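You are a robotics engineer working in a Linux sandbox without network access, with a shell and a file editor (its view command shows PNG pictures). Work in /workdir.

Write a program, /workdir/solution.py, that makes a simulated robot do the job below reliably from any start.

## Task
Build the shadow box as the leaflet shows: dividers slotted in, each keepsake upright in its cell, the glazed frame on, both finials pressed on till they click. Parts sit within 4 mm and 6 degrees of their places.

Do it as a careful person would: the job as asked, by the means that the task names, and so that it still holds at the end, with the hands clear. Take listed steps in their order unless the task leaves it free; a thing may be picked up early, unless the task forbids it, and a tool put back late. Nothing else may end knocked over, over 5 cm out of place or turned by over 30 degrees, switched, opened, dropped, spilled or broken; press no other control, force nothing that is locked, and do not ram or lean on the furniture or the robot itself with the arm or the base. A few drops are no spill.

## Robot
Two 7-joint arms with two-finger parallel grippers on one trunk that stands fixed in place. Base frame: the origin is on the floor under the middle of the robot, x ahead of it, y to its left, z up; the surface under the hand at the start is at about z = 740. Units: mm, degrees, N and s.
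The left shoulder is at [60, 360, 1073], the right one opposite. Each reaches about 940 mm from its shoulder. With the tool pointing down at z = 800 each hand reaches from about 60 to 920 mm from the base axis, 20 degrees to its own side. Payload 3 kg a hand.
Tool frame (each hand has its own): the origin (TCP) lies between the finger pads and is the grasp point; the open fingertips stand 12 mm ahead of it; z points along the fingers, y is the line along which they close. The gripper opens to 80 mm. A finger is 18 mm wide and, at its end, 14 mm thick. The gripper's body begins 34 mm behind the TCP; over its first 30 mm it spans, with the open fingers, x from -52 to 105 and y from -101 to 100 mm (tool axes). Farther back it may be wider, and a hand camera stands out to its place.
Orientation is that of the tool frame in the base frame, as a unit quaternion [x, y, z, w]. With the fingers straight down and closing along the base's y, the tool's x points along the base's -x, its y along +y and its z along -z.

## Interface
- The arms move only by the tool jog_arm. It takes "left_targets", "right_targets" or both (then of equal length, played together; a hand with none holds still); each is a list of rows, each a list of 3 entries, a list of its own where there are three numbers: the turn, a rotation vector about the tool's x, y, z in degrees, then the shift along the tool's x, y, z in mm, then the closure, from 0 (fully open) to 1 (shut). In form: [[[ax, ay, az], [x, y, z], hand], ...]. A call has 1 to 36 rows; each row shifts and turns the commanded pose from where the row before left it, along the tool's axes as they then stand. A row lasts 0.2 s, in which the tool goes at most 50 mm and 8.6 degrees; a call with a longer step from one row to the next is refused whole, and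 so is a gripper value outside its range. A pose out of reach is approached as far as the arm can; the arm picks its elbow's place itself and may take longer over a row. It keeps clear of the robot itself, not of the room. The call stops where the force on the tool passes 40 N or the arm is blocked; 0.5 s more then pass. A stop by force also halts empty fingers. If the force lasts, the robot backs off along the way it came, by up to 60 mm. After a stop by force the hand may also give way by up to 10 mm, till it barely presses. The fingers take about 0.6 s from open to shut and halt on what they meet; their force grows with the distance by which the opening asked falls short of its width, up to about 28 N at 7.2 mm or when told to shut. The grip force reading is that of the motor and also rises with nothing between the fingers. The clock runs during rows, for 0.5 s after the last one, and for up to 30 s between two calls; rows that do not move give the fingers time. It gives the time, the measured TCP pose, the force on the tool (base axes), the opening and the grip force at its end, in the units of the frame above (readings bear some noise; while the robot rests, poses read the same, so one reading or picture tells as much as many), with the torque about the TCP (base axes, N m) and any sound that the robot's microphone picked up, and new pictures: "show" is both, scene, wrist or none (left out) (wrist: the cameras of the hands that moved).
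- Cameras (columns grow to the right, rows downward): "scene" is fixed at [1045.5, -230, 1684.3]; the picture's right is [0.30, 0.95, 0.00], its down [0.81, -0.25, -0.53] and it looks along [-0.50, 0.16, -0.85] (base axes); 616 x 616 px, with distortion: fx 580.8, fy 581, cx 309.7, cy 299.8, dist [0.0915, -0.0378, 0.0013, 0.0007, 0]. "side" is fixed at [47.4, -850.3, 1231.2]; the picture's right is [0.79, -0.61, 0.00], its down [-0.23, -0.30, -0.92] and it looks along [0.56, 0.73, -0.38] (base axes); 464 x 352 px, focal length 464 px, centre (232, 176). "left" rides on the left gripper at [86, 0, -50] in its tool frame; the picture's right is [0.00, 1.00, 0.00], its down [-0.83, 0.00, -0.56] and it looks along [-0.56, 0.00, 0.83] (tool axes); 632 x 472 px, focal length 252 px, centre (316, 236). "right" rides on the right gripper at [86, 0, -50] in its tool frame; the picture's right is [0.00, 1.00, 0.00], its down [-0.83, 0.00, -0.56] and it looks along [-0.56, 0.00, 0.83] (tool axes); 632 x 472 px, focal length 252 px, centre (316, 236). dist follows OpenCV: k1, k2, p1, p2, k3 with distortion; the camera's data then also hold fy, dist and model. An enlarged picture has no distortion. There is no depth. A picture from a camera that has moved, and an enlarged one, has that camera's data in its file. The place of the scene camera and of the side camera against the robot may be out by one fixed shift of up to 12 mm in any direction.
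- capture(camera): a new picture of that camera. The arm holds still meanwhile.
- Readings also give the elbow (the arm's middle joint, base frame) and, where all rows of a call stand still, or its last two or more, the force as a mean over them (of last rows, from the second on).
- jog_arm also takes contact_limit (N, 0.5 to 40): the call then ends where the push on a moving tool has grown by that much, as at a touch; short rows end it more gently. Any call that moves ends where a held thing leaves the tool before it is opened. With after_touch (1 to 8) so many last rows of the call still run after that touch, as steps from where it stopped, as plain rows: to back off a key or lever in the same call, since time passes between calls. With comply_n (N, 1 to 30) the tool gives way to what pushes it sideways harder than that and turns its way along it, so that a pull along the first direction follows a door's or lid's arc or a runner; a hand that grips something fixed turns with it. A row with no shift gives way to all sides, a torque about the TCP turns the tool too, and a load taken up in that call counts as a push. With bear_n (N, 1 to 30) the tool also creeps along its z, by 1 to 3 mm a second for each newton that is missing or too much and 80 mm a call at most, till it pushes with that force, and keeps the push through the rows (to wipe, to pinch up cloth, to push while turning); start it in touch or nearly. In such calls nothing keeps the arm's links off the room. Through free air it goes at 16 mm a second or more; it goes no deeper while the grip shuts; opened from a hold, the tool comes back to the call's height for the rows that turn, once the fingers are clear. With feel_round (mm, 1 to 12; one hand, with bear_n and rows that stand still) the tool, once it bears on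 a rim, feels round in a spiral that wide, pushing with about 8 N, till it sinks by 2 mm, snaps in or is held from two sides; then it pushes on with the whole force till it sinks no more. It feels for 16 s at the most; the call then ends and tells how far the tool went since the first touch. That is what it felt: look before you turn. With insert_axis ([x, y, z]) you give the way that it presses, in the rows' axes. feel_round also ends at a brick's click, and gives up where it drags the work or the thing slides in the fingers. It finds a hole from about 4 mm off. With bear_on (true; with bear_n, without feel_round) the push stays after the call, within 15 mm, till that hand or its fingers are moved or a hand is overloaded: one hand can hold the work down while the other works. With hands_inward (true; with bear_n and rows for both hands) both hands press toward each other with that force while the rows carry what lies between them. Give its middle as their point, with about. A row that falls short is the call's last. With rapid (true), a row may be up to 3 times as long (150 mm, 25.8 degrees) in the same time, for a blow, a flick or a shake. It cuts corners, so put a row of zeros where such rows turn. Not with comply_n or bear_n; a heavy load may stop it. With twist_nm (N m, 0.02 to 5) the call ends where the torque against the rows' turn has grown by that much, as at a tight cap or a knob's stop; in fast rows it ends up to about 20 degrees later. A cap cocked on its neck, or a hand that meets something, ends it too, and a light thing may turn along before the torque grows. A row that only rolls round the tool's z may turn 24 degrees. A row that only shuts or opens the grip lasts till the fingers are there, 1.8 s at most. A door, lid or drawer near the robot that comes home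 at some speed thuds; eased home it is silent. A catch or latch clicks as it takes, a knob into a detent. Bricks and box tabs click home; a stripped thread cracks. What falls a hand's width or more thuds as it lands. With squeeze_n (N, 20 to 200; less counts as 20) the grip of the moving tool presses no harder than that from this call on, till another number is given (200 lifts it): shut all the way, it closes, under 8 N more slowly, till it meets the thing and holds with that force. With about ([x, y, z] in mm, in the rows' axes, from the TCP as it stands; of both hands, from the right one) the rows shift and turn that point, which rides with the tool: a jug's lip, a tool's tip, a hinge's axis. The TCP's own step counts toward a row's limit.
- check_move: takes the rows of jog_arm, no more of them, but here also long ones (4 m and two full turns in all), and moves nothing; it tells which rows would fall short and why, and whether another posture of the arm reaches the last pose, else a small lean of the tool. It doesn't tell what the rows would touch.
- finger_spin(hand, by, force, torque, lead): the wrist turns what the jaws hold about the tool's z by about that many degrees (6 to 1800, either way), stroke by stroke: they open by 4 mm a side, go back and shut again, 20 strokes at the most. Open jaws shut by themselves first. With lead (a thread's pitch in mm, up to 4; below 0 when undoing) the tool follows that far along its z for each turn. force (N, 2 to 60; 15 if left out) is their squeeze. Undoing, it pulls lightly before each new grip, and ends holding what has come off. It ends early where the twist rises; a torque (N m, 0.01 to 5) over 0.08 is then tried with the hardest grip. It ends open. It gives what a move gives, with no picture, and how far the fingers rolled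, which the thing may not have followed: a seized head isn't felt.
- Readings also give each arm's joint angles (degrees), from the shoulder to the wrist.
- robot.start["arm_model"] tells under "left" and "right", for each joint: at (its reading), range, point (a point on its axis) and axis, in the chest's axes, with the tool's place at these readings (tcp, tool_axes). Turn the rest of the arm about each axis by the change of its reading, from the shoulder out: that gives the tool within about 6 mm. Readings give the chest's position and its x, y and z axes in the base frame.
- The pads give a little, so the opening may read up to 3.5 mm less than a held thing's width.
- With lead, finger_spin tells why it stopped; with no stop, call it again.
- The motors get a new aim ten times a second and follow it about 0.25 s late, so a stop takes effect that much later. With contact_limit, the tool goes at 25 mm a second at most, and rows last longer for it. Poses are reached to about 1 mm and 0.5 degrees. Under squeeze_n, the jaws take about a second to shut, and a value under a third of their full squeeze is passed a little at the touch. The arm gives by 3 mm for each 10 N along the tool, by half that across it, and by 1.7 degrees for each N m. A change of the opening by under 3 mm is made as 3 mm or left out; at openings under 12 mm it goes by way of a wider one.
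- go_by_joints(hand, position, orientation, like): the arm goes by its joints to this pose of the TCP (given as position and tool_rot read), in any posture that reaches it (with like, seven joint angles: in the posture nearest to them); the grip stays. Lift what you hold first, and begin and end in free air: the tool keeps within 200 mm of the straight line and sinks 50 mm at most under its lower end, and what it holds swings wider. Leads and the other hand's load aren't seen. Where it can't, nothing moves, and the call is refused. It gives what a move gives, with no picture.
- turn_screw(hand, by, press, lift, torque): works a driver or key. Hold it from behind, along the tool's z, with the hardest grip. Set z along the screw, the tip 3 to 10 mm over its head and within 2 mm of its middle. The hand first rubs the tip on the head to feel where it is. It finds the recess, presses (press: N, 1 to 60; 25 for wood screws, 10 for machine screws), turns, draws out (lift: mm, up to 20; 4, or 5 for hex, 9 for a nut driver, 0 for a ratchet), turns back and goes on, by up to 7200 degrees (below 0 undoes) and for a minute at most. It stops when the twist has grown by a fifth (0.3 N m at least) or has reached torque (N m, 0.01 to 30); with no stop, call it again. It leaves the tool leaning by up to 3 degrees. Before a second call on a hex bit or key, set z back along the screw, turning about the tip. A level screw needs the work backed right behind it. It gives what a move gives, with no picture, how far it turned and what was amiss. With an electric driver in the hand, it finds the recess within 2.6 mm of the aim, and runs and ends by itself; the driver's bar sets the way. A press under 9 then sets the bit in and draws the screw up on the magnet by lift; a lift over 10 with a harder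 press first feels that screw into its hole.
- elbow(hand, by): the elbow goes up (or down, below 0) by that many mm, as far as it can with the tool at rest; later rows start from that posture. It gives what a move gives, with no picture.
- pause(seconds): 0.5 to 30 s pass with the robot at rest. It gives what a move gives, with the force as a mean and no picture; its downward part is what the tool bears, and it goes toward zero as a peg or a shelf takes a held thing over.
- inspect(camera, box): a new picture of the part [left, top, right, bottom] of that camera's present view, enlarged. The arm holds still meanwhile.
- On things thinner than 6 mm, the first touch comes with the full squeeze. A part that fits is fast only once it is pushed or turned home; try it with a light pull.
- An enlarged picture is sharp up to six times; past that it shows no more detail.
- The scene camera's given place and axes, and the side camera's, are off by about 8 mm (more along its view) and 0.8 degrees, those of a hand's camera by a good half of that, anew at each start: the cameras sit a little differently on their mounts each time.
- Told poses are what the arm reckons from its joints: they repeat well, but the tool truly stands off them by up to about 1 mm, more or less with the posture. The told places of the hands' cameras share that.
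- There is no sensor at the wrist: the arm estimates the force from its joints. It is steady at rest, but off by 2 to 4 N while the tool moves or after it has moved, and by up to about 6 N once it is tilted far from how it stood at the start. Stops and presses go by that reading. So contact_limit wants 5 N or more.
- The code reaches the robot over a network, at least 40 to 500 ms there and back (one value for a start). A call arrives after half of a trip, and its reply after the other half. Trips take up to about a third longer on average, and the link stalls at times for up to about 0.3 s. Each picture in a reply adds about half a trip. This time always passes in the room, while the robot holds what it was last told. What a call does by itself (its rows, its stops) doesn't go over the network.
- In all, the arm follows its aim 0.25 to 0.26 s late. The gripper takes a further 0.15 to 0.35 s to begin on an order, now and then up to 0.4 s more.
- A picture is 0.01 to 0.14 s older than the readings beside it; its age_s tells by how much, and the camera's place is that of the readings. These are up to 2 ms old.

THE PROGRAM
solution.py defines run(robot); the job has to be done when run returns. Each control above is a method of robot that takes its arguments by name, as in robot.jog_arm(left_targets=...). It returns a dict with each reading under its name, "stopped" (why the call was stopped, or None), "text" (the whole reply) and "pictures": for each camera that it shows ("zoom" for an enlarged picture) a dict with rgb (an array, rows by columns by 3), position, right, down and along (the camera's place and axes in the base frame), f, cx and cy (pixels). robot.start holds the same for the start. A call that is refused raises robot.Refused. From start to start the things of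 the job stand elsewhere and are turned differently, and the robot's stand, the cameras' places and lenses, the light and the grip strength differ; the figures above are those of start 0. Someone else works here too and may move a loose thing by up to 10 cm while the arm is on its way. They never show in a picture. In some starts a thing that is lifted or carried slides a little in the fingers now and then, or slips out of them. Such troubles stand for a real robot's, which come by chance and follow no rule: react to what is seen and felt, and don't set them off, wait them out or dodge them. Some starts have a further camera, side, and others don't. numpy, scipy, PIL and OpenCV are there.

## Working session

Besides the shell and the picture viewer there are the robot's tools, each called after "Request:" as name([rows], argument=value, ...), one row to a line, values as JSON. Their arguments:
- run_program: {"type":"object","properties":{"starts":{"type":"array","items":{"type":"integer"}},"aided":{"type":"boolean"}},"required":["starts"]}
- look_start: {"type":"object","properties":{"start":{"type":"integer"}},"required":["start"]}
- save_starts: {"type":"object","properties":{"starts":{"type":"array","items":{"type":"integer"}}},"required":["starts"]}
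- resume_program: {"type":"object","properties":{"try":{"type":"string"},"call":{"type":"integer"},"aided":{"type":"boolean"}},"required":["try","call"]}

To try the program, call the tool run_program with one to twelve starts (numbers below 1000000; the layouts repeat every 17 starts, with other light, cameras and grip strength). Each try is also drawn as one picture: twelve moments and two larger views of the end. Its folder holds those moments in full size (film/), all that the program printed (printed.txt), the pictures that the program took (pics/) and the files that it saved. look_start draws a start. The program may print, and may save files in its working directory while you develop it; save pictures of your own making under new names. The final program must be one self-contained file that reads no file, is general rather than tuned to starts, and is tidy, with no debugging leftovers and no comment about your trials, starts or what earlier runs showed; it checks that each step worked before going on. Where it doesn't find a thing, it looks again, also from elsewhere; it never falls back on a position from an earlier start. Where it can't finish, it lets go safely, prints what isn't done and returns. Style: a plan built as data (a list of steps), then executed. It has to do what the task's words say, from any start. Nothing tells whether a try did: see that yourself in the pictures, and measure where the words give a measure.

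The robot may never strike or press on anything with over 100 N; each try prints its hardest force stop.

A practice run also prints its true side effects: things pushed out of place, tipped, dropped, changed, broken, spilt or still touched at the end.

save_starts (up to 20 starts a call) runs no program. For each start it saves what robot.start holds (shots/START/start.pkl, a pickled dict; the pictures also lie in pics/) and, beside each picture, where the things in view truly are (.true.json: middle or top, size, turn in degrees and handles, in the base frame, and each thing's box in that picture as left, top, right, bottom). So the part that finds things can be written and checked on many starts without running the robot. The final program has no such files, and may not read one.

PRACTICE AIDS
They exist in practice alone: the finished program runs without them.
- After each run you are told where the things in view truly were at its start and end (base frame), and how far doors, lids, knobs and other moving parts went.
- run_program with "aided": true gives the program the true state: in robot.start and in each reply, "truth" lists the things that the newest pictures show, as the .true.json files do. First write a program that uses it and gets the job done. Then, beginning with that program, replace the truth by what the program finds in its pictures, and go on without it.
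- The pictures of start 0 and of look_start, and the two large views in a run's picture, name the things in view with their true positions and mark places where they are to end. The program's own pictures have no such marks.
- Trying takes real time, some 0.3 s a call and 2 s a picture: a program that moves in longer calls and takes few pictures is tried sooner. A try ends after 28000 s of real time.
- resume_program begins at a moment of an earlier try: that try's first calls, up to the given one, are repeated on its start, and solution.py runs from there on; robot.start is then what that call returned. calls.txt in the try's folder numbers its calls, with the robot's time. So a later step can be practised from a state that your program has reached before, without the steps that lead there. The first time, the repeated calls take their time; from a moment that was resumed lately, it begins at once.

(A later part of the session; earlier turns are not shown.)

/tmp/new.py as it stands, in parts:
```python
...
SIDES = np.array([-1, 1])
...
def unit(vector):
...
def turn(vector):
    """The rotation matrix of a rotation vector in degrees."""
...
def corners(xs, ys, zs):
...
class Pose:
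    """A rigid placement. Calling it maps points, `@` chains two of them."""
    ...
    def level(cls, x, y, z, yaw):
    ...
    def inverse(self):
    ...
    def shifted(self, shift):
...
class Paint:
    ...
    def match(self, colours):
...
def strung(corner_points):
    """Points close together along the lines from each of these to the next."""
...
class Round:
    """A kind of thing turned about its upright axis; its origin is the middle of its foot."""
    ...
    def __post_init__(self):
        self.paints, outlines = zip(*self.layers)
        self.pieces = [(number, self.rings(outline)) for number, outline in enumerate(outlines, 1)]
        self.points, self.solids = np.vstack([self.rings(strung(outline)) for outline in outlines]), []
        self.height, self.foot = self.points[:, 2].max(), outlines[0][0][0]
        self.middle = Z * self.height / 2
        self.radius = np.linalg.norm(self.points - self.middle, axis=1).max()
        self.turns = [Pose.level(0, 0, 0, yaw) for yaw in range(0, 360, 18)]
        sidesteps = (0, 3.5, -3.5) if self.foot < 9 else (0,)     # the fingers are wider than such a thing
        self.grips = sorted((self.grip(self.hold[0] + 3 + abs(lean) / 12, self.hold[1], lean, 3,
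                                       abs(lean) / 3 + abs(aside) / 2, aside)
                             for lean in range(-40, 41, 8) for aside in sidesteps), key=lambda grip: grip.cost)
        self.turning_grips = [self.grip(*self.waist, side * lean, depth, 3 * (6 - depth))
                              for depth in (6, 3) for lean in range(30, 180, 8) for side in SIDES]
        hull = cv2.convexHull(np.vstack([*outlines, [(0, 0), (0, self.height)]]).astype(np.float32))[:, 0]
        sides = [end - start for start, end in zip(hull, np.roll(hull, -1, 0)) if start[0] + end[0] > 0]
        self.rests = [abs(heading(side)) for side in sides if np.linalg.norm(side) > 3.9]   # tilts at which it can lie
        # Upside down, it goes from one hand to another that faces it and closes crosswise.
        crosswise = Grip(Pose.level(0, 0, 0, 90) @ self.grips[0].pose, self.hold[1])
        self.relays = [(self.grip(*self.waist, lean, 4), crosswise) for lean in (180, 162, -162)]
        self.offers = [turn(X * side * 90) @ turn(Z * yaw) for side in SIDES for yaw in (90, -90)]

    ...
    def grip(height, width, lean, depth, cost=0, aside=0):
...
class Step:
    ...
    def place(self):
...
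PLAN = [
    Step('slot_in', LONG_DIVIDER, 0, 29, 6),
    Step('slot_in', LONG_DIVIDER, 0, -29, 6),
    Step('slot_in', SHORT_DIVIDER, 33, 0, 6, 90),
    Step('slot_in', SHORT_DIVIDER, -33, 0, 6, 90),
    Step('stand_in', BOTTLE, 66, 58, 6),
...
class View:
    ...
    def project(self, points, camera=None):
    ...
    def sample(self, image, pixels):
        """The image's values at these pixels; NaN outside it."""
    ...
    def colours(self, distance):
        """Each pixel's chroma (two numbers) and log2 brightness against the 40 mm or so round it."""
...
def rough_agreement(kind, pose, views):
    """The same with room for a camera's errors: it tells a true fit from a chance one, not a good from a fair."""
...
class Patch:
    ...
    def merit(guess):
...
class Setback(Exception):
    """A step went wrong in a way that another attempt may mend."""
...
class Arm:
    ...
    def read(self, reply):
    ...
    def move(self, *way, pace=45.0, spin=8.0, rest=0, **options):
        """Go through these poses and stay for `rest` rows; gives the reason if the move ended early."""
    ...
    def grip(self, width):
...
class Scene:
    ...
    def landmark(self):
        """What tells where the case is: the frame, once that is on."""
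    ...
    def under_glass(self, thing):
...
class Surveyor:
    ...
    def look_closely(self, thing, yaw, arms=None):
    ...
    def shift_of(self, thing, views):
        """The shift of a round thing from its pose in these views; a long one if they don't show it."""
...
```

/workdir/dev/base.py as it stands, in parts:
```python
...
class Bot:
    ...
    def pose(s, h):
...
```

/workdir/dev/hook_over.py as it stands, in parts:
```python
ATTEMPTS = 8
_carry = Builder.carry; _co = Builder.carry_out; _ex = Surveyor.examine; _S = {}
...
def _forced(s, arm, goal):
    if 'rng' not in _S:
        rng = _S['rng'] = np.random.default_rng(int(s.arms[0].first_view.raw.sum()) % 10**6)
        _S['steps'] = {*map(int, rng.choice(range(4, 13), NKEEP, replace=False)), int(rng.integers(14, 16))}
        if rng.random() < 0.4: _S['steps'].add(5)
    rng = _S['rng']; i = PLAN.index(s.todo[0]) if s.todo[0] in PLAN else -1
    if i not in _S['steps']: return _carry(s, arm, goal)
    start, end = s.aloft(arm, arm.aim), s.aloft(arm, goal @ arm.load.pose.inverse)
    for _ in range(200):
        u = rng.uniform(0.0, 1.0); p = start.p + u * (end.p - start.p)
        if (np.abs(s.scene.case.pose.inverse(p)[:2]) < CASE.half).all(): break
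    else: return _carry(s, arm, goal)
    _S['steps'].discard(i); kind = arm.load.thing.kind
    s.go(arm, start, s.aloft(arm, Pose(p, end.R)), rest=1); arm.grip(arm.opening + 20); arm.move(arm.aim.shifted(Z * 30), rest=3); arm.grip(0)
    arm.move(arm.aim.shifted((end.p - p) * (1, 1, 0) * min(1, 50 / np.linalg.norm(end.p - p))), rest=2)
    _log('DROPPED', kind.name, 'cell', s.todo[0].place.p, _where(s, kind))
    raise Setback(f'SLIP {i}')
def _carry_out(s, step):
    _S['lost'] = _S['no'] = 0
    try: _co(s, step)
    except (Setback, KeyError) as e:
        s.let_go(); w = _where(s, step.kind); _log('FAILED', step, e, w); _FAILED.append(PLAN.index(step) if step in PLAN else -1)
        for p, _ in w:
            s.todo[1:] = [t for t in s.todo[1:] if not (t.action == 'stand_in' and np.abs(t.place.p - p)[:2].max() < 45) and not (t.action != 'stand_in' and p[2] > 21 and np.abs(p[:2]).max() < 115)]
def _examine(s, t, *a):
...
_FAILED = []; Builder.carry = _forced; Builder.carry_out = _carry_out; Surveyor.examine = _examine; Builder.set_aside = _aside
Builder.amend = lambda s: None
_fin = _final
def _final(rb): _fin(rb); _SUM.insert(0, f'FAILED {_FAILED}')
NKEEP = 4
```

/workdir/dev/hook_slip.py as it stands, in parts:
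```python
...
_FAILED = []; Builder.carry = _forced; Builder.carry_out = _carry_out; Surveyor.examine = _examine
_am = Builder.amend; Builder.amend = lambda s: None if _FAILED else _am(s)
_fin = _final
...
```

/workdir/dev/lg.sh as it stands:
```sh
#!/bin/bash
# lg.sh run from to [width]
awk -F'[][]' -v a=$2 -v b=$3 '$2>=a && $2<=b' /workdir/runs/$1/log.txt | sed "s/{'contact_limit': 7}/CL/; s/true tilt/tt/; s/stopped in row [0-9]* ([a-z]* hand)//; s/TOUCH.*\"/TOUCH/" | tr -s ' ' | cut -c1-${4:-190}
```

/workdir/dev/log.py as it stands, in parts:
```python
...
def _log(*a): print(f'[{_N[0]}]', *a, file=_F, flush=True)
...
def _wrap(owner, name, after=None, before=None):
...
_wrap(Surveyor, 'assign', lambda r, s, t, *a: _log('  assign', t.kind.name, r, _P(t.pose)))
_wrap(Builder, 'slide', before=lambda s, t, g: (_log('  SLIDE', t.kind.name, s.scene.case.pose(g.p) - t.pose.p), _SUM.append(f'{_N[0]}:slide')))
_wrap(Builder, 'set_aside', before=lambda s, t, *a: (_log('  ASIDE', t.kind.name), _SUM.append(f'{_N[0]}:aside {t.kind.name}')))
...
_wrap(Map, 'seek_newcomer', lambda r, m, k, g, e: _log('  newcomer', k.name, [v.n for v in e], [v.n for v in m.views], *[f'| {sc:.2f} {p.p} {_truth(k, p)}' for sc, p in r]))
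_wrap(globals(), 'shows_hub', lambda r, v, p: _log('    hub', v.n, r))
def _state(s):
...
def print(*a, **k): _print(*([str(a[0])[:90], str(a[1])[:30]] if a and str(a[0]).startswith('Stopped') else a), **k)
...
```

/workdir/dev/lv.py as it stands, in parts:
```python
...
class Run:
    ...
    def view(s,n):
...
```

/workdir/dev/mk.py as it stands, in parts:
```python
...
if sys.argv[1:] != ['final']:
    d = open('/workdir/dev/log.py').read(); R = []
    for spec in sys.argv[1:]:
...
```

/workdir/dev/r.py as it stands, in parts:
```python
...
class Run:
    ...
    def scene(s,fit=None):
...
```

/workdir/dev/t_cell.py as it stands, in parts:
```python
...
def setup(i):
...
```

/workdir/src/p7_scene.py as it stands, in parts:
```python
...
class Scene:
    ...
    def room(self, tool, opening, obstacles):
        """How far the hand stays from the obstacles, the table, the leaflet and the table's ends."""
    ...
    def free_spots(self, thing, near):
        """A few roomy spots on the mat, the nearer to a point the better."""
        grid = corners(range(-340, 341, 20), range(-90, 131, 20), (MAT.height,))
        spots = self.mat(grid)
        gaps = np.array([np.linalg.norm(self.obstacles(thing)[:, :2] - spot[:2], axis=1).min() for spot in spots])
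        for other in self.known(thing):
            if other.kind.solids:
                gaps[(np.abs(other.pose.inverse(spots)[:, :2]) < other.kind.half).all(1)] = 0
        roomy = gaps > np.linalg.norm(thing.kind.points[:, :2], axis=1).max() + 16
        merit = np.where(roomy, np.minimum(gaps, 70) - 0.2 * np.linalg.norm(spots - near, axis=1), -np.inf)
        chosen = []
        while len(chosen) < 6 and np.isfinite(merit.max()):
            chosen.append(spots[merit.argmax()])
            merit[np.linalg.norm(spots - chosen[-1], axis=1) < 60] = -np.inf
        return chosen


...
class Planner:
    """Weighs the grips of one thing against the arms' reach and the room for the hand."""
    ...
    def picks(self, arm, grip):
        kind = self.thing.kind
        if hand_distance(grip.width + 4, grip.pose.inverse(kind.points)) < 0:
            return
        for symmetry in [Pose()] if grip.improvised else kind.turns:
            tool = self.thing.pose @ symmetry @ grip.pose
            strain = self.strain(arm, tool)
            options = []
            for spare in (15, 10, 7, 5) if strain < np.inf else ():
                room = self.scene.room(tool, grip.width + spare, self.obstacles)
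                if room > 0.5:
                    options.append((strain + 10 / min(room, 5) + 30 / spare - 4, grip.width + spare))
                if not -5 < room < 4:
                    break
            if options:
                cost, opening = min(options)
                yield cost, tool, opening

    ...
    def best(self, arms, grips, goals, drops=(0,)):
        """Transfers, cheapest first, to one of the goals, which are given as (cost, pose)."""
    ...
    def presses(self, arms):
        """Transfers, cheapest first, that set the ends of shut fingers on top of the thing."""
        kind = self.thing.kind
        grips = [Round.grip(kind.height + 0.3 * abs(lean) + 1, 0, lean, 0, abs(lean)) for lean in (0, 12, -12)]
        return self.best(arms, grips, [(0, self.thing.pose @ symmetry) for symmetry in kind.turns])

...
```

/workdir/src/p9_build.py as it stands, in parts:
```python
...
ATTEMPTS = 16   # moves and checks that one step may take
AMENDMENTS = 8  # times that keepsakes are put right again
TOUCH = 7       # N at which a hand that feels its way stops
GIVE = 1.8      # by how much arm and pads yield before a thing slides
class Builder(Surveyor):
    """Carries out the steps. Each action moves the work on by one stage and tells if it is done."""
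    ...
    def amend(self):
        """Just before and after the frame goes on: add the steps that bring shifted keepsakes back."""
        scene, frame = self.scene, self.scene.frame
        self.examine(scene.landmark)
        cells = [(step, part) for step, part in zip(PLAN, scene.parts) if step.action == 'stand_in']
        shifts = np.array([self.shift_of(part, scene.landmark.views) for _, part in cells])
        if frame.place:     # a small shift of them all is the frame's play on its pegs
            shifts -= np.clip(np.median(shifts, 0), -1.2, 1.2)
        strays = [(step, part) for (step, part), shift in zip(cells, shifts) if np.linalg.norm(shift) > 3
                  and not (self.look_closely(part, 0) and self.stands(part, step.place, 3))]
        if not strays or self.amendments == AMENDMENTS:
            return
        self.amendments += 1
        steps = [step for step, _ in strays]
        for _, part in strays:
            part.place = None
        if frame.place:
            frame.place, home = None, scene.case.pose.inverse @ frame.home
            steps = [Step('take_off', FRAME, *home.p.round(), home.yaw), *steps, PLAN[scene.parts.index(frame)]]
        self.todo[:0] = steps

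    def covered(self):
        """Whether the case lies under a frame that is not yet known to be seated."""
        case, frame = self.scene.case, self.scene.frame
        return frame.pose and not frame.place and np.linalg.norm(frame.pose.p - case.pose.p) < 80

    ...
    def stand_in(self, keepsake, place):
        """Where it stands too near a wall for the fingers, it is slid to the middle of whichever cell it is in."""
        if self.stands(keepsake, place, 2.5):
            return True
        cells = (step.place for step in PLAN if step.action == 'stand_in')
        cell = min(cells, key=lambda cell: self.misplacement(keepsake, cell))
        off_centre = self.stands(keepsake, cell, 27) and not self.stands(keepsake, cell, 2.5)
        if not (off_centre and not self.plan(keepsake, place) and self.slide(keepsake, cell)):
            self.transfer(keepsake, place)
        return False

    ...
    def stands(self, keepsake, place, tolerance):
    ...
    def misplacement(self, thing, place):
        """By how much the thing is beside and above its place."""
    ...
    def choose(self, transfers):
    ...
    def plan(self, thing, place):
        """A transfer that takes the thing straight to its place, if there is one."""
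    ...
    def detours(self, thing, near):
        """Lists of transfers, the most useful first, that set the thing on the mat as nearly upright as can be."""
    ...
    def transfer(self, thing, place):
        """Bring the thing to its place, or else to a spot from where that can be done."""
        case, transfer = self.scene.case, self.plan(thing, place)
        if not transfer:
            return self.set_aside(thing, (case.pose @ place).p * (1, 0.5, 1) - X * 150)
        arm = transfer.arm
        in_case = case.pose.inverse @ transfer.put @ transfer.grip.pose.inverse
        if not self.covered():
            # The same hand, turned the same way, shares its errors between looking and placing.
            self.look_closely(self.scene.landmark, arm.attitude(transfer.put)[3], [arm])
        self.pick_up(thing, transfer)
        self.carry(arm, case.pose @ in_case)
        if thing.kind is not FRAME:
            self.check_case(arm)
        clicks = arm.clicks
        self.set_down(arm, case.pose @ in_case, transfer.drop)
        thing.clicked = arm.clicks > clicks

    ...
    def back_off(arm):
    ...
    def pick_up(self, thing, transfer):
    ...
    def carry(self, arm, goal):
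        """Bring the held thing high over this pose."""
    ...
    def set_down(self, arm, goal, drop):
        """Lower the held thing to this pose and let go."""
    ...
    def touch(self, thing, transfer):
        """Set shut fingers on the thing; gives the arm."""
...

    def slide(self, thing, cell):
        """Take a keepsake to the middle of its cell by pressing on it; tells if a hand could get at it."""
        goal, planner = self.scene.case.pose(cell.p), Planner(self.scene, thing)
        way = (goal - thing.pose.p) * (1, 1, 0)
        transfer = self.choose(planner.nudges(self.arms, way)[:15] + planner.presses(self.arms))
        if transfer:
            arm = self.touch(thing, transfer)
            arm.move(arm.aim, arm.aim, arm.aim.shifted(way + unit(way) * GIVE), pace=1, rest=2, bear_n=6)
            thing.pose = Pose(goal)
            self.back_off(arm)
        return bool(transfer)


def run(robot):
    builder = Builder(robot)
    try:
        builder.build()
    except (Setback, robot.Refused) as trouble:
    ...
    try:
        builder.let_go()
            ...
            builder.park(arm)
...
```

```bash
cd /workdir; dev/lg.sh 078_start300 740 780 170 | grep -E "examined|transfer|picked"; dev/lg.sh 078_start302 675 695 170| grep -E "examined|transfer|picked|jog"; dev/lg.sh 078_start306 455 750 170 | grep -E "examined th|transfer|picked|jog"; dev/lg.sh 078_start308 320 433 200 | grep -E "examined ink|transfer|picked|jog|elbow"
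```

```text
[742] examined nest [476.9 6.6 775.3] yaw 90.2 tilt 141.6 ERR [-0.1 0.2 -0.1] tt 139 yaw -119.0
[743] transfer left cost 174.3 open 48.021216118076744 drop 0 grip [-3.2 0. 4.4] pick [476.9 1.4 773.9] [0. 0. 0. 0.] put [394.9 91.8 767.9] [ 0. 0. 0. 17.8]
[753] picked w 32.3 short [ 0.4 -0. 0.5]
[767] examined case [537.8 -47.3 748. ] yaw -91.2 tilt 0.0 ERR [ 0.3 -0.5 0.5] tt 0 yaw -91.0
[779] examined nest [395.1 99.9 767.9] yaw 105.2 tilt 137.0 ERR [ 0.2 -0. 0.1] tt 138 yaw -92.0
[679] examined nest [640. -70.2 775.3] yaw -177.5 tilt 141.6 ERR [-0.5 1.1 0.9] tt 138 yaw -131.0
[682] transfer right cost 187.4 open 41.73424307746973 drop 0 grip [-6.2 0.1 1.6] pick [645.9 -69.9 777.9] [ 0. 0. 0. 90.] put [ 725. -177.2 771.9] [ 0. 0. 0. 15.5]
[691] jog right CL [645.9, -70.1, 778.4] F [0.8, -2.2, 0.1] w 42.0 []
[693] picked w 0.0 short [-2.6 0.1 -3.3]
[460] examined thimble [625.6 -77.5 764.5] yaw -86.6 tilt 95.3 ERR [-0.1 0.5 -0.6] tt 96 yaw -158.0
[463] transfer right cost 131.4 open 37.04777014838227 drop 0 grip [-8.8 1. 10.2] pick [623.9 -66.6 772.3] [ 0. 20. -0. 0.] put [ 634.8 -230.4 766.3] [ 7.3 18.6 -0. -21.4
[468] jog right CL [624.2, -66.5, 773.0] F [0.9, 0.1, 1.1] w 36.9 []
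[470] picked w 25.4 short [-0.8 -0.6 -0.1]
[477] jog right CL [635.2, -230.0, 766.9] F [0.1, 0.7, 2.7] w 25.4 []
[562] examined thimble [ 632.9 -237.2 758.4] yaw -111.6 tilt 95.3 ERR [ 0.9 -0. 0.4] tt 96 yaw 180.0
[563] transfer right cost 62.9 open 34 drop 0 grip [-5.9 0. 10.2] pick [ 636.8 -227.2 763.3] [-16.1 6.4 0. 68.4] put [ 634.4 -234.9 767.1] [26.6 -8.7 0. 72. ]
[571] jog right CL [636.5, -227.5, 763.4] F [0.9, -0.8, 1.0] w 33.8 []
[573] picked w 19.5 short [ 0.3 0. -0.4]
[577] jog right CL [634.3, -236.2, 766.3] F [-0.2, -0.2, 5.0] w 19.5 []
[596] examined thimble [ 636.8 -233.1 758.7] yaw -107.6 tilt 95.7 ERR [ 1.1 -0.7 -0.4] tt 96 yaw 179.0
[597] transfer right cost 62.3 open 34 drop 0 grip [-5.9 0. 10.2] pick [ 640. -222.8 763.5] [-16.9 5.4 0. 72.4] put [ 634.4 -234.9 767.1] [26.6 -8.7 0. 72. ]
[605] jog right CL [640.3, -224.1, 763.0] F [0.9, -0.5, 1.0] w 34.0 []
[607] picked w 19.5 short [ 0.5 0. -0.9]
[611] jog right CL [634.6, -235.9, 765.5] F [1.4, 0.9, 1.9] w 19.5 []
[630] examined thimble [ 636. -231.9 758.5] yaw -102.6 tilt 95.9 ERR [ 0.4 -0.2 0.3] tt 96 yaw -172.0
[631] transfer right cost 64.3 open 34 drop 0 grip [-5.9 0. 10.2] pick [ 638.4 -221.4 763.2] [-17.5 3.9 0. 77.4] put [ 634.4 -234.9 767.1] [26.6 -8.7 0. 72. ]
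[636] jog right CL [639.0, -221.3, 763.1] F [1.0, 0.1, 1.1] w 34.0 []
[638] picked w 19.2 short [0. 0. 0.3]
[642] jog right CL [634.8, -235.1, 766.5] F [0.4, 0.5, 2.5] w 19.2 []
[661] examined thimble [ 636.5 -231.6 758.8] yaw -104.9 tilt 96.3 ERR [ 1.3 -0.1 -0.4] tt 96 yaw -172.0
[662] transfer right cost 67.3 open 34 drop 0 grip [-5.9 0. 10.2] pick [ 639.3 -221.2 763.5] [-17.7 4.7 0. 75.1] put [ 634.4 -234.9 767.1] [26.6 -8.7 0. 72. ]
[667] jog right CL [639.0, -221.2, 763.6] F [0.6, -0.1, 0.7] w 34.1 []
[669] picked w 19.5 short [-0.5 0. 0. ]
[673] jog right CL [634.8, -235.5, 767.3] F [1.7, -0.9, 2.1] w 19.5 []
[692] examined thimble [ 636.1 -231.4 758.7] yaw -107.7 tilt 96.0 ERR [ 1.4 -1. -0.4] tt 96 yaw -173.0
[693] transfer right cost 68.2 open 34 drop 0 grip [-6. 0. 9.4] pick [ 639.1 -221.9 763.7] [-9.5 3. 0. 72.3] put [ 634.4 -234.9 767. ] [24.7 -8. 0. 72. ]
[700] jog right CL [639.5, -221.2, 763.3] F [0.1, -0.2, -0.7] w 33.8 []
[702] picked w 19.5 short [0.2 0. 0.7]
[709] jog right CL [634.7, -233.9, 767.2] F [1.5, 0.4, 0.1] w 19.5 []
[729] examined thimble [ 634.9 -233.6 758.8] yaw -105.8 tilt 95.8 ERR [ 0.9 -0.1 -0.3] tt 96 yaw -174.0
[730] transfer right cost 61.6 open 34 drop 0 grip [-5.9 0. 10.2] pick [ 637.8 -223.2 763.6] [-17.2 4.9 0. 74.2] put [ 634.4 -234.9 767.1] [26.6 -8.7 0. 72. ]
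[737] jog right CL [637.4, -223.2, 763.4] F [1.2, -1.3, 1.0] w 34.3 []
[739] picked w 19.5 short [-0. 0. -0.2]
[744] jog right CL [634.0, -235.1, 767.1] F [0.9, 0.6, 2.8] w 19.5 []
[325] examined ink bottle [604.7 -68.2 762.7] yaw -127.5 tilt 11.4 ERR [1.2 0.9 8.9] tt 180 yaw 45.0
[328] elbow {'hand': 'right', 'by': 250} [311.2, -376.0, 1281.1] [298.9, -338.9, 1294.9] ['right hand out of reach, approached as far as the arm can: row 1']
[332] transfer right cost 9.8 open 28.5 drop 0 grip [ 1.3 0. 30.1] pick [600.4 -71.8 792.3] [ 2.4 -11.4 0. 123.7] put [650.4 -66.3 784.1] [-0. 8. 0. 0.]
[337] jog right CL [600.2, -72.0, 792.0] F [-1.0, 0.6, -1.8] w 28.1 []
[338] jog right {} [599.8, -72.5, 792.5] F [-0.2, 0.4, -0.5] w 0.0 [': the force on the tool passed its limit at 40 N (the readings are from after the stop); the commanded pose is now the measured one
[358] examined ink bottle [608.5 -68.6 764.5] yaw 0.0 tilt 0.0 ERR [ 0.5 0.4 11. ] tt 180 yaw 46.0
[364] transfer right cost 3.0 open 20.5 drop 0 grip [ 0. 0. 29.5] pick [608.5 -68.6 794. ] [0. 0. 0. 0.] put [653.1 -65. 783.5] [ 0. -0. 0. 0.7]
[368] jog right CL [608.7, -68.4, 794.1] F [-0.1, 0.9, -0.9] w 20.5 []
[387] examined ink bottle [608.5 -68.9 779. ] yaw 90.0 tilt 180.0 ERR [0.5 0.1 0.5] tt 180 yaw 46.0
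[392] transfer right cost 23.0 open 39.5 drop 0 grip [ 0. 0. 29.5] pick [520. -97. 960.] [90. -0. 0. 0.] put [446.1 -39.5 777.5] [ 0. 0. 0. 18.]
[392] transfer left cost 0.0 open 41 drop 0 grip [-0. 0. -1.] pick [608.5 -68.9 780. ] [ 0. 0. 0. -90.] put [520. -66.5 960. ] [-90. -0. 0. -90.]
[398] jog left CL [608.5, -68.6, 779.6] F [0.1, 2.8, -0.4] w 41.0 []
[400] picked w 29.2 short [0.3 0. 0.1]
[413] jog right CL [519.8, -96.8, 959.8] F [0.2, 0.6, -2.3] w 39.4 []
[416] jog left {} [519.3, 17.7, 959.9] F [0.7, -1.3, 1.8] w 41.2 ['the left forearm leant on something, up to 30 N', ': the arm was blocked (forearm on something outside); the commanded pose is now th
[417] jog left {} [519.8, 18.0, 959.9] F [0.5, -1.0, 1.3] w 41.2 ['the left forearm leant on something, up to 15 N']
[418] jog right {} [445.6, -39.0, 960.5] F [0.1, 1.1, 0.3] w 13.5 ['the left forearm leant on something, up to 12 N']
[419] jog right {} [446.0, -39.3, 938.7] F [0.3, 1.3, -0.4] w 13.5 ['the left forearm leant on something, up to 34 N', ': the force on the tool passed its limit at 40 N (the readings are from after th
[420] jog right {} [449.7, -39.3, 919.7] F [-1.3, 0.6, 1.6] w 13.5 ['the left forearm leant on something, up to 78 N', 'hardest press of base, trunk or arm so far: 61 N', ': the arm was blocked (forea
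[421] jog left {} [518.8, 19.1, 954.6] F [1.9, 1.7, 1.7] w 41.2 ['the left forearm leant on something, up to 27 N', 'hardest press of base, trunk or arm so far: 61 N']
[422] jog right {} [448.7, -40.0, 902.5] F [1.5, 0.6, -0.2] w 13.5 ['the left forearm leant on something, up to 46 N', 'hardest press of base, trunk or arm so far: 61 N', ': the arm was blocked (forea
[423] jog right {} [447.9, -40.3, 868.7] F [-0.1, 0.4, -0.7] w 13.5 ['the left forearm leant on something, up to 43 N', 'hardest press of base, trunk or arm so far: 61 N', ': the arm was blocked (fore
[424] jog right {} [447.0, -36.7, 818.4] F [-5.3, 1.9, 16.2] w 13.5 ['the left forearm leant on something, up to 18 N', 'hardest press of base, trunk or arm so far: 61 N']
[425] jog right {} [445.7, -37.8, 815.7] F [-10.3, 1.0, 31.8] w 13.3 ['the left forearm leant on something, up to 9 N', 'hardest press of base, trunk or arm so far: 61 N']
[426] jog right {} [446.6, -37.5, 818.7] F [-2.9, -1.0, 6.7] w 13.5 ['the left forearm leant on something, up to 13 N', 'hardest press of base, trunk or arm so far: 61 N', ': the force on the tool pas
[427] jog left {} [516.4, 18.2, 954.1] F [1.1, -0.6, 1.6] w 41.2 ['the left forearm leant on something, up to 8 N', 'hardest press of base, trunk or arm so far: 61 N']
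[428] jog right {} [445.9, -39.9, 835.9] F [-0.5, 1.6, -0.9] w 13.5 ['the left forearm leant on something, up to 14 N', 'hardest press of base, trunk or arm so far: 61 N']
[429] jog right {} [446.0, -40.0, 836.0] F [-0.5, 1.5, -0.9] w 13.5 ['the left forearm leant on something, up to 5 N', 'hardest press of base, trunk or arm so far: 61 N']
[430] jog right {} [443.7, -39.4, 812.3] F [-12.6, -1.5, 18.7] w 13.5 ['the left forearm leant on something, up to 7 N', 'hardest press of base, trunk or arm so far: 61 N']
[431] jog right {} [444.5, -38.6, 812.2] F [-21.9, -3.1, 26.9] w 13.5 ['the left forearm leant on something, up to 7 N', 'hardest press of base, trunk or arm so far: 61 N']
[432] jog right {} [444.7, -38.6, 816.2] F [-4.3, -0.3, 10.1] w 13.5 ['the left forearm leant on something, up to 13 N', 'hardest press of base, trunk or arm so far: 61 N', ': the force on the tool pa
```

View /workdir/runs/078_start308/film.png

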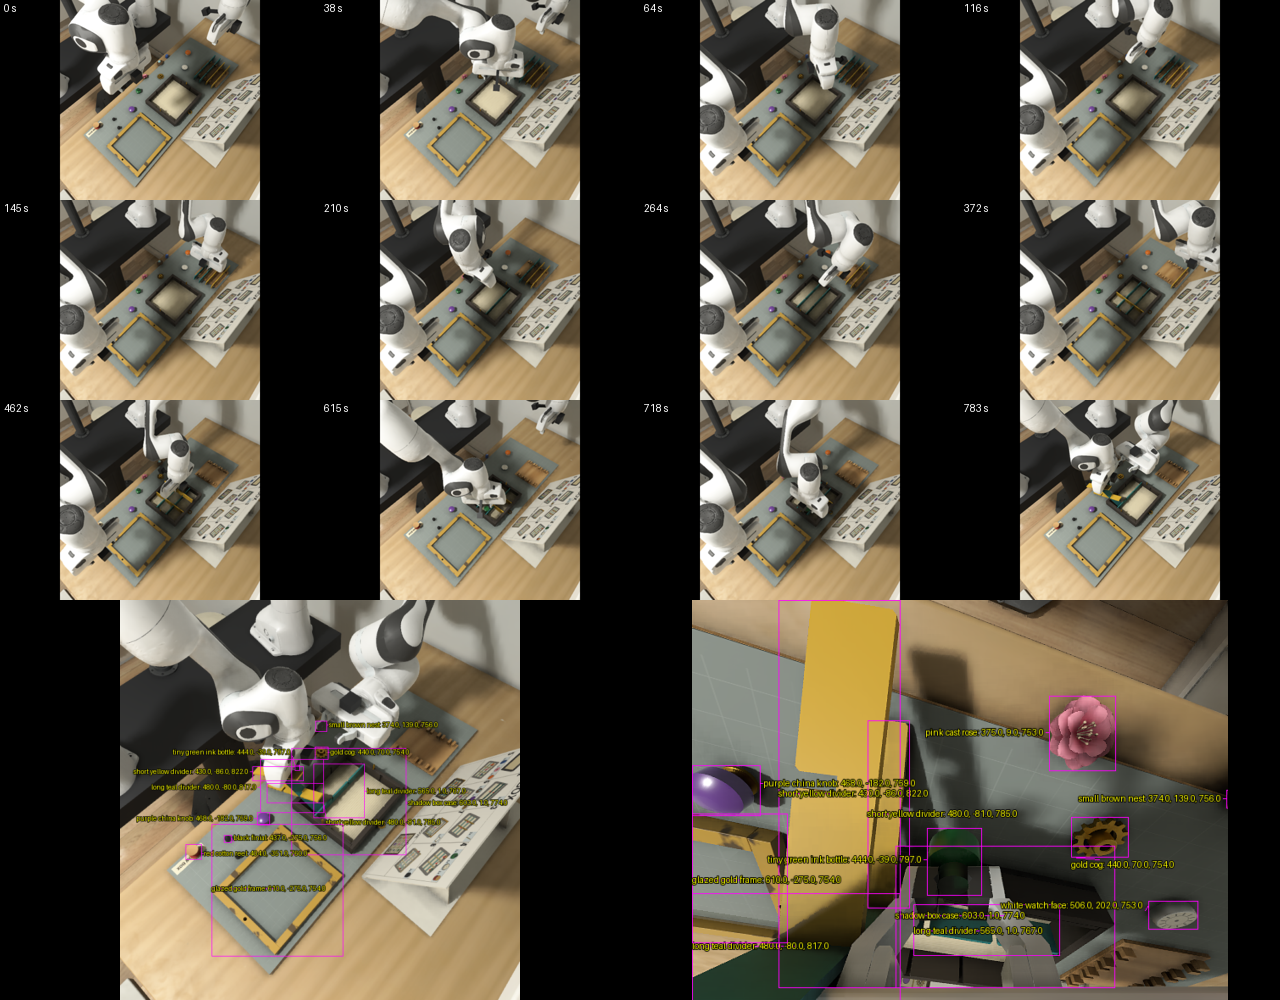

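```bash
cd /workdir; cat > /tmp/ed.py <<'E'
def sub(f,a,b):
    s=open(f).read(); assert s.count(a)==1,(f,a,s.count(a)); open(f,'w').write(s.replace(a,b))
sub('src/p7_scene.py','''            if options:
                cost, opening = min(options)''','''            if options and self.scene.room(tool, grip.width + 1, self.obstacles) > 0:    # no wall between them
                cost, opening = min(options)''')
sub('src/p7_scene.py','''        """A few roomy spots on the mat, the nearer to a point the better."""''','''        """A few roomy spots on the mat, the nearer to a point the better; the thing's own comes last."""''')
sub('src/p7_scene.py','''        chosen = []
        while len''','''        merit[np.linalg.norm(spots - thing.middle, axis=1) < 50] -= 100
        chosen = []
        while len''')
sub('src/p7_scene.py','''        return self.best(arms, grips, [(0, self.thing.pose @ symmetry) for symmetry in kind.turns])''','''        on_foot = Round.grip(-1, 0, 180, 0)
        return self.best(arms, [*grips, on_foot], [(0, self.thing.pose @ symmetry) for symmetry in kind.turns])''')
sub('src/p2_things.py','''        self.relays = [(self.grip(*self.waist, lean, 4), crosswise) for lean in (180, 162, -162)]''','''        self.relays = [(self.grip(*part, lean, 4, cost), crosswise) for lean in (180, 162, -162)
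                       for part, cost in ((self.waist, 0), ((1.5, 2 * self.foot - 1), 30))]''')
sub('src/p9_build.py','''        """Where it stands too near a wall for the fingers, it is slid to the middle of whichever cell it is in."""
        if self.stands(keepsake, place, 2.5):
            return True
        cells = (step.place for step in PLAN if step.action == 'stand_in')
        cell = min(cells, key=lambda cell: self.misplacement(keepsake, cell))
        off_centre = self.stands(keepsake, cell, 27) and not self.stands(keepsake, cell, 2.5)
        if not (off_centre and not self.plan(keepsake, place) and self.slide(keepsake, cell)):
''','''        if self.stands(keepsake, place, 2.5):
            return True
        if not (self.stands(keepsake, place, 27) and not self.plan(keepsake, place) and self.slide(keepsake)):
''')
sub('src/p9_build.py','''        if not transfer:
            raise Setback(f'no hand can get at the {thing.kind.name}')
        goal = transfer.put @ transfer.grip.pose.inverse
        self.pick_up(thing, transfer)
        self.carry(transfer.arm, goal)
        self.set_down(transfer.arm, goal, transfer.drop)
''','''        if transfer:
            goal = transfer.put @ transfer.grip.pose.inverse
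            self.pick_up(thing, transfer)
            self.carry(transfer.arm, goal)
            self.set_down(transfer.arm, goal, transfer.drop)
        elif not (isinstance(thing.kind, Round) and self.slide(thing)):
            raise Setback(f'no hand can get at the {thing.kind.name}')
''')
s=open('src/p9_build.py').read(); a=s.index('    def slide(self'); b=s.index('\n\ndef run(')
open('src/p9_build.py','w').write(s[:a]+'''    def slide(self, thing):
        """Take a thing to the middle of whichever cell it is in by pressing on it; tells if that could be tried."""
        cells = self.scene.case.pose([step.place.p for step in PLAN if step.action == 'stand_in'])
        *way, down = min(cells - thing.middle, key=np.linalg.norm)
        way, planner = np.array([*way, 0]), Planner(self.scene, thing)
        if not (2 < np.linalg.norm(way) < 27 and down > -20):
            return False
        nudges, presses = planner.nudges(self.arms, way)[:15], planner.presses(self.arms)[:15]
        transfer = self.choose(nudges + presses if thing.pose.tilt < 170 else presses + nudges)
        if transfer:
            arm = self.touch(thing, transfer)
            arm.move(arm.aim, arm.aim, arm.aim.shifted(way + unit(way) * GIVE), pace=1, rest=2, bear_n=6)
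            thing.pose = thing.pose.shifted(way)
            self.back_off(arm)
        return bool(transfer)
'''+s[b:])
sub('dev/log.py',"_wrap(Builder, 'slide', before=lambda s, t, g: (_log('  SLIDE', t.kind.name, s.scene.case.pose(g.p) - t.pose.p), _SUM.append(f'{_N[0]}:slide')))","_wrap(Builder, 'slide', lambda r, s, t: (_log('  SLIDE', t.kind.name, r), r and _SUM.append(f'{_N[0]}:slide')), lambda s, t: _log('  slide from', s.scene.case.pose.inverse(t.middle), round(t.pose.tilt)))")
E
python /tmp/ed.py && python dev/mk.py final && cp solution.py /tmp/new.py
cat > dev/t_crest.py <<'E'
import sys; sys.path.insert(0,'/workdir/dev')
from lv import *
def one(name):
    cv2.setNumThreads(1); r=Run(name,recal=False); out=[]
    for f in r.D['fits']:
        if f['kind']=='case' and len(f['views'])==2 and f['reach']==9:
            vs=[r.view(n) for n in f['views']]; case=Pose(*f['end']); cols=[v.colours(250) for v in vs]
            T=[t for v in vs for t in v.truth if 'divider' in t['name']]
            for s in PLAN[:4]:
                p=case@s.place; there=any(np.linalg.norm(p(s.kind.middle)-t['centre'])<5 for t in T)
                pts=p(np.linspace((-80,0,27),(80,0,27),81))
                m=[np.nan_to_num(v.sample(s.kind.paint.match(c),v.project(pts))).mean() for v,c in zip(vs,cols)]
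                out.append((name,f['views'][0],s.kind.name,there,round(float(min(m)),2),round(float(max(m)),2),round(rough_agreement(s.kind.crest,p,vs),2)))
    return out
if __name__=='__main__':
    with Pool(2) as p: res=sum(p.map(one,[d.split('/')[1] for d in sorted(glob.glob('runs/078*/log.pkl'))],1),[])
    for k in ('long divider','short divider'):
        for there in (True,False):
            a=np.array([x[4:] for x in res if x[2]==k and x[3]==there]); print(k,there,len(a)); print(np.percentile(a,[0,1,5,50,95,99,100],axis=0).T)
E
time python dev/t_crest.py
```

```text
long divider True 539
[[0.67 0.73 0.8  0.9  0.94 0.95 0.99]
 [0.7  0.77 0.82 0.92 0.96 1.   1.  ]
 [0.25 0.41 0.47 0.61 0.78 0.9  0.92]]
long divider False 63
[[0.   0.   0.   0.   0.   0.1  0.15]
 [0.   0.   0.   0.   0.   0.13 0.19]
 [0.22 0.23 0.28 0.5  0.69 0.73 0.77]]
short divider True 372
[[0.14 0.25 0.39 0.8  0.98 0.99 1.  ]
 [0.66 0.74 0.82 0.99 1.   1.   1.  ]
 [0.31 0.33 0.54 0.75 0.97 0.99 1.  ]]
short divider False 230
[[0.   0.   0.   0.   0.   0.   0.17]
 [0.   0.   0.   0.   0.   0.   0.3 ]
 [0.02 0.05 0.09 0.28 0.44 0.53 0.55]]
real	0m20.055s
user	0m34.061s
sys	0m2.603s
```

```bash
cd /workdir; cat > /tmp/ed.py <<'E'
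def sub(f,a,b):
    s=open(f).read(); assert s.count(a)==1,(f,a,s.count(a)); open(f,'w').write(s.replace(a,b))
sub('src/p9_build.py','''add the steps that bring shifted keepsakes back."""''','''add the steps that bring shifted parts back."""''')
sub('src/p9_build.py','''        strays = [(step, part) for (step, part), shift in zip(cells, shifts) if np.linalg.norm(shift) > 3
                  and not (self.look_closely(part, 0) and self.stands(part, step.place, 3))]
''','''        strays = [(step, part) for step, part in itertools.product(PLAN, scene.parts) if step.action == 'slot_in'
                  and not frame.place and part.step is step and not self.shows_crest(part)]
''' if False else '''        strays = [part for part in built if isinstance(part.kind, Divider) and not self.still_slotted(part)]
        strays += [part for part, shift in zip(keepsakes, shifts) if np.linalg.norm(shift) > 3
                   and not (self.look_closely(part, 0) and self.stands(part, part.place, 3))]
''')
sub('src/p9_build.py','''        cells = [(step, part) for step, part in zip(PLAN, scene.parts) if step.action == 'stand_in']
        shifts = np.array([self.shift_of(part, scene.landmark.views) for _, part in cells])
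''','''        built = [part for part in scene.parts if part.place]
        keepsakes = [part for part in built if isinstance(part.kind, Round)]
        shifts = np.array([self.shift_of(part, scene.landmark.views) for part in keepsakes])
''')
sub('src/p9_build.py','''        steps = [step for step, _ in strays]
        for _, part in strays:
''','''        steps = [step for step in PLAN if any(np.allclose(part.place.p, step.place.p) for part in strays)]
        for part in strays:
''')
sub('src/p9_build.py','''    def covered(self):''','''    def still_slotted(self, divider):
        """Whether the frame holds it in, or the latest views of the case show its crest."""
        crest = divider.pose(strung(corners(80 * SIDES, (0,), (divider.kind.height,))))
        shown = (view.sample(divider.kind.paint.match(view.colours(250)), view.project(crest))
                 for view in self.scene.case.views)
        return self.scene.under_glass(divider) or any(np.nan_to_num(match).mean() > 0.45 for match in shown)

    def covered(self):''')
sub('src/p9_build.py','# times that keepsakes are put right again','# times that parts are put right again')
sub('dev/log.py',"_wrap(globals(), 'shows_hub'","_wrap(Builder, 'still_slotted', lambda r, s, d: r or (_log('  NOT SLOTTED', d.place.p), _SUM.append('NOT SLOTTED')))\n_wrap(globals(), 'shows_hub'")
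E
python /tmp/ed.py && python dev/mk.py final && cp solution.py /tmp/new.py; sed -n '/def amend/,/def covered/p' solution.py
cat > dev/t_cell3.py <<'E'
import sys; sys.path.insert(0,'/workdir/dev')
from t_cell import *
import time
def two(a):
    i,tilt,seed=a; rng=np.random.default_rng(seed); b=setup(i); sc=b.scene; th=sc.parts[i]; kind=th.kind; th.views=[b.arms[0].first_view]
    j=int(rng.integers(i,13)); cell=PLAN[j].place.p
    p=Pose.level(0,0,0,rng.uniform(0,360))@Pose(R=turn(Y*tilt)); p=p.shifted(cell+np.r_[rng.uniform(-2,2,2),0]-Z*p(kind.points)[:,2].min()-p(kind.middle)*(1,1,0))
    th.pose=sc.case.pose@p
    for n,l in enumerate(b.detours(th,np.array([440,0,748.]))):
        if l: return 'i' if l[0].grip.improvised else 'r' if l[0].handed else 'd'
    return '-'
with Pool(2) as pool:
    for i in range(4,13):
        print(PLAN[i].kind.name,*[f"{tilt}:{''.join(pool.map(two,[(i,tilt,s) for s in range(4)]))}" for tilt in sorted({round(t) for t in PLAN[i].kind.rests}) if tilt],flush=True)
E
time timeout 560 python dev/t_cell3.py
```

```text
    def amend(self):
        """Just before and after the frame goes on: add the steps that bring shifted parts back."""
        scene, frame = self.scene, self.scene.frame
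        self.examine(scene.landmark)
        built = [part for part in scene.parts if part.place]
        keepsakes = [part for part in built if isinstance(part.kind, Round)]
        shifts = np.array([self.shift_of(part, scene.landmark.views) for part in keepsakes])
        if frame.place:     # a small shift of them all is the frame's play on its pegs
            shifts -= np.clip(np.median(shifts, 0), -1.2, 1.2)
        strays = [part for part in built if isinstance(part.kind, Divider) and not self.still_slotted(part)]
        strays += [part for part, shift in zip(keepsakes, shifts) if np.linalg.norm(shift) > 3
                   and not (self.look_closely(part, 0) and self.stands(part, part.place, 3))]
        if not strays or self.amendments == AMENDMENTS:
            return
        self.amendments += 1
        steps = [step for step in PLAN if any(np.allclose(part.place.p, step.place.p) for part in strays)]
        for part in strays:
            part.place = None
        if frame.place:
            frame.place, home = None, scene.case.pose.inverse @ frame.home
            steps = [Step('take_off', FRAME, *home.p.round(), home.yaw), *steps, PLAN[scene.parts.index(frame)]]
        self.todo[:0] = steps

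    def still_slotted(self, divider):
        """Whether the frame holds it in, or the latest views of the case show its crest."""
        crest = divider.pose(strung(corners(80 * SIDES, (0,), (divider.kind.height,))))
        shown = (view.sample(divider.kind.paint.match(view.colours(250)), view.project(crest))
                 for view in self.scene.case.views)
        return self.scene.under_glass(divider) or any(np.nan_to_num(match).mean() > 0.45 for match in shown)

    def covered(self):
ink bottle 89:iiii 119:-iid 180:rrrr
watch face 89:iiii 180:----
cotton reel 90:iiii 180:irrr
thimble 95:iiid 124:didd 180:rrrr
rose 68:-i-- 104:iiii 150:r--r 180:-rrr
toadstool 78:---- 118:-i-- 153:---r 180:-rrr
nest 51:---- 94:-i-- 142:---- 180:----
china knob 68:---- 90:-i-- 147:r--r 166:rrrr 180:rrrr
cog 90:iiii 141:-i-i 180:----
real	3m49.007s
user	6m19.561s
sys	0m0.451s
```

```bash
cd /workdir; cat > /tmp/ed.py <<'E'
def sub(f,a,b):
    s=open(f).read(); assert s.count(a)==1,(f,a,s.count(a)); open(f,'w').write(s.replace(a,b))
sub('src/p9_build.py','''        if not strays or self.amendments == AMENDMENTS:
            return
        self.amendments += 1
''','''        if strays and self.amendments == AMENDMENTS:
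            print('Left out of place:', ', '.join(part.kind.name for part in strays))
        elif strays:
            self.redo(strays)

    def redo(self, strays):
        scene, frame = self.scene, self.scene.frame
        self.amendments += 1
''')
sub('dev/hook_over.py','ATTEMPTS = 8','ATTEMPTS = 10')
sub('dev/hook_over.py','NKEEP = 4','NKEEP = 5')
sub('dev/hook_over.py',", int(rng.integers(14, 16))}","}")
sub('dev/hook_over.py',"        if rng.random() < 0.4: _S['steps'].add(5)\n","")
sub('dev/hook_over.py',"not (t.action != 'stand_in' and p[2] > 21 and np.abs(p[:2]).max() < 115)","t.action == 'stand_in'")
sub('dev/hook_over.py',"Builder.amend = lambda s: None","_am = Builder.amend; Builder.amend = lambda s: None if _FAILED else _am(s)")
E
python /tmp/ed.py && python dev/mk.py final && cp solution.py /tmp/new.py; python dev/mk.py && cat dev/hook_over.py >> solution.py && python -c "compile(open('solution.py').read(),'s','exec')"
```

```text
(no output)
```

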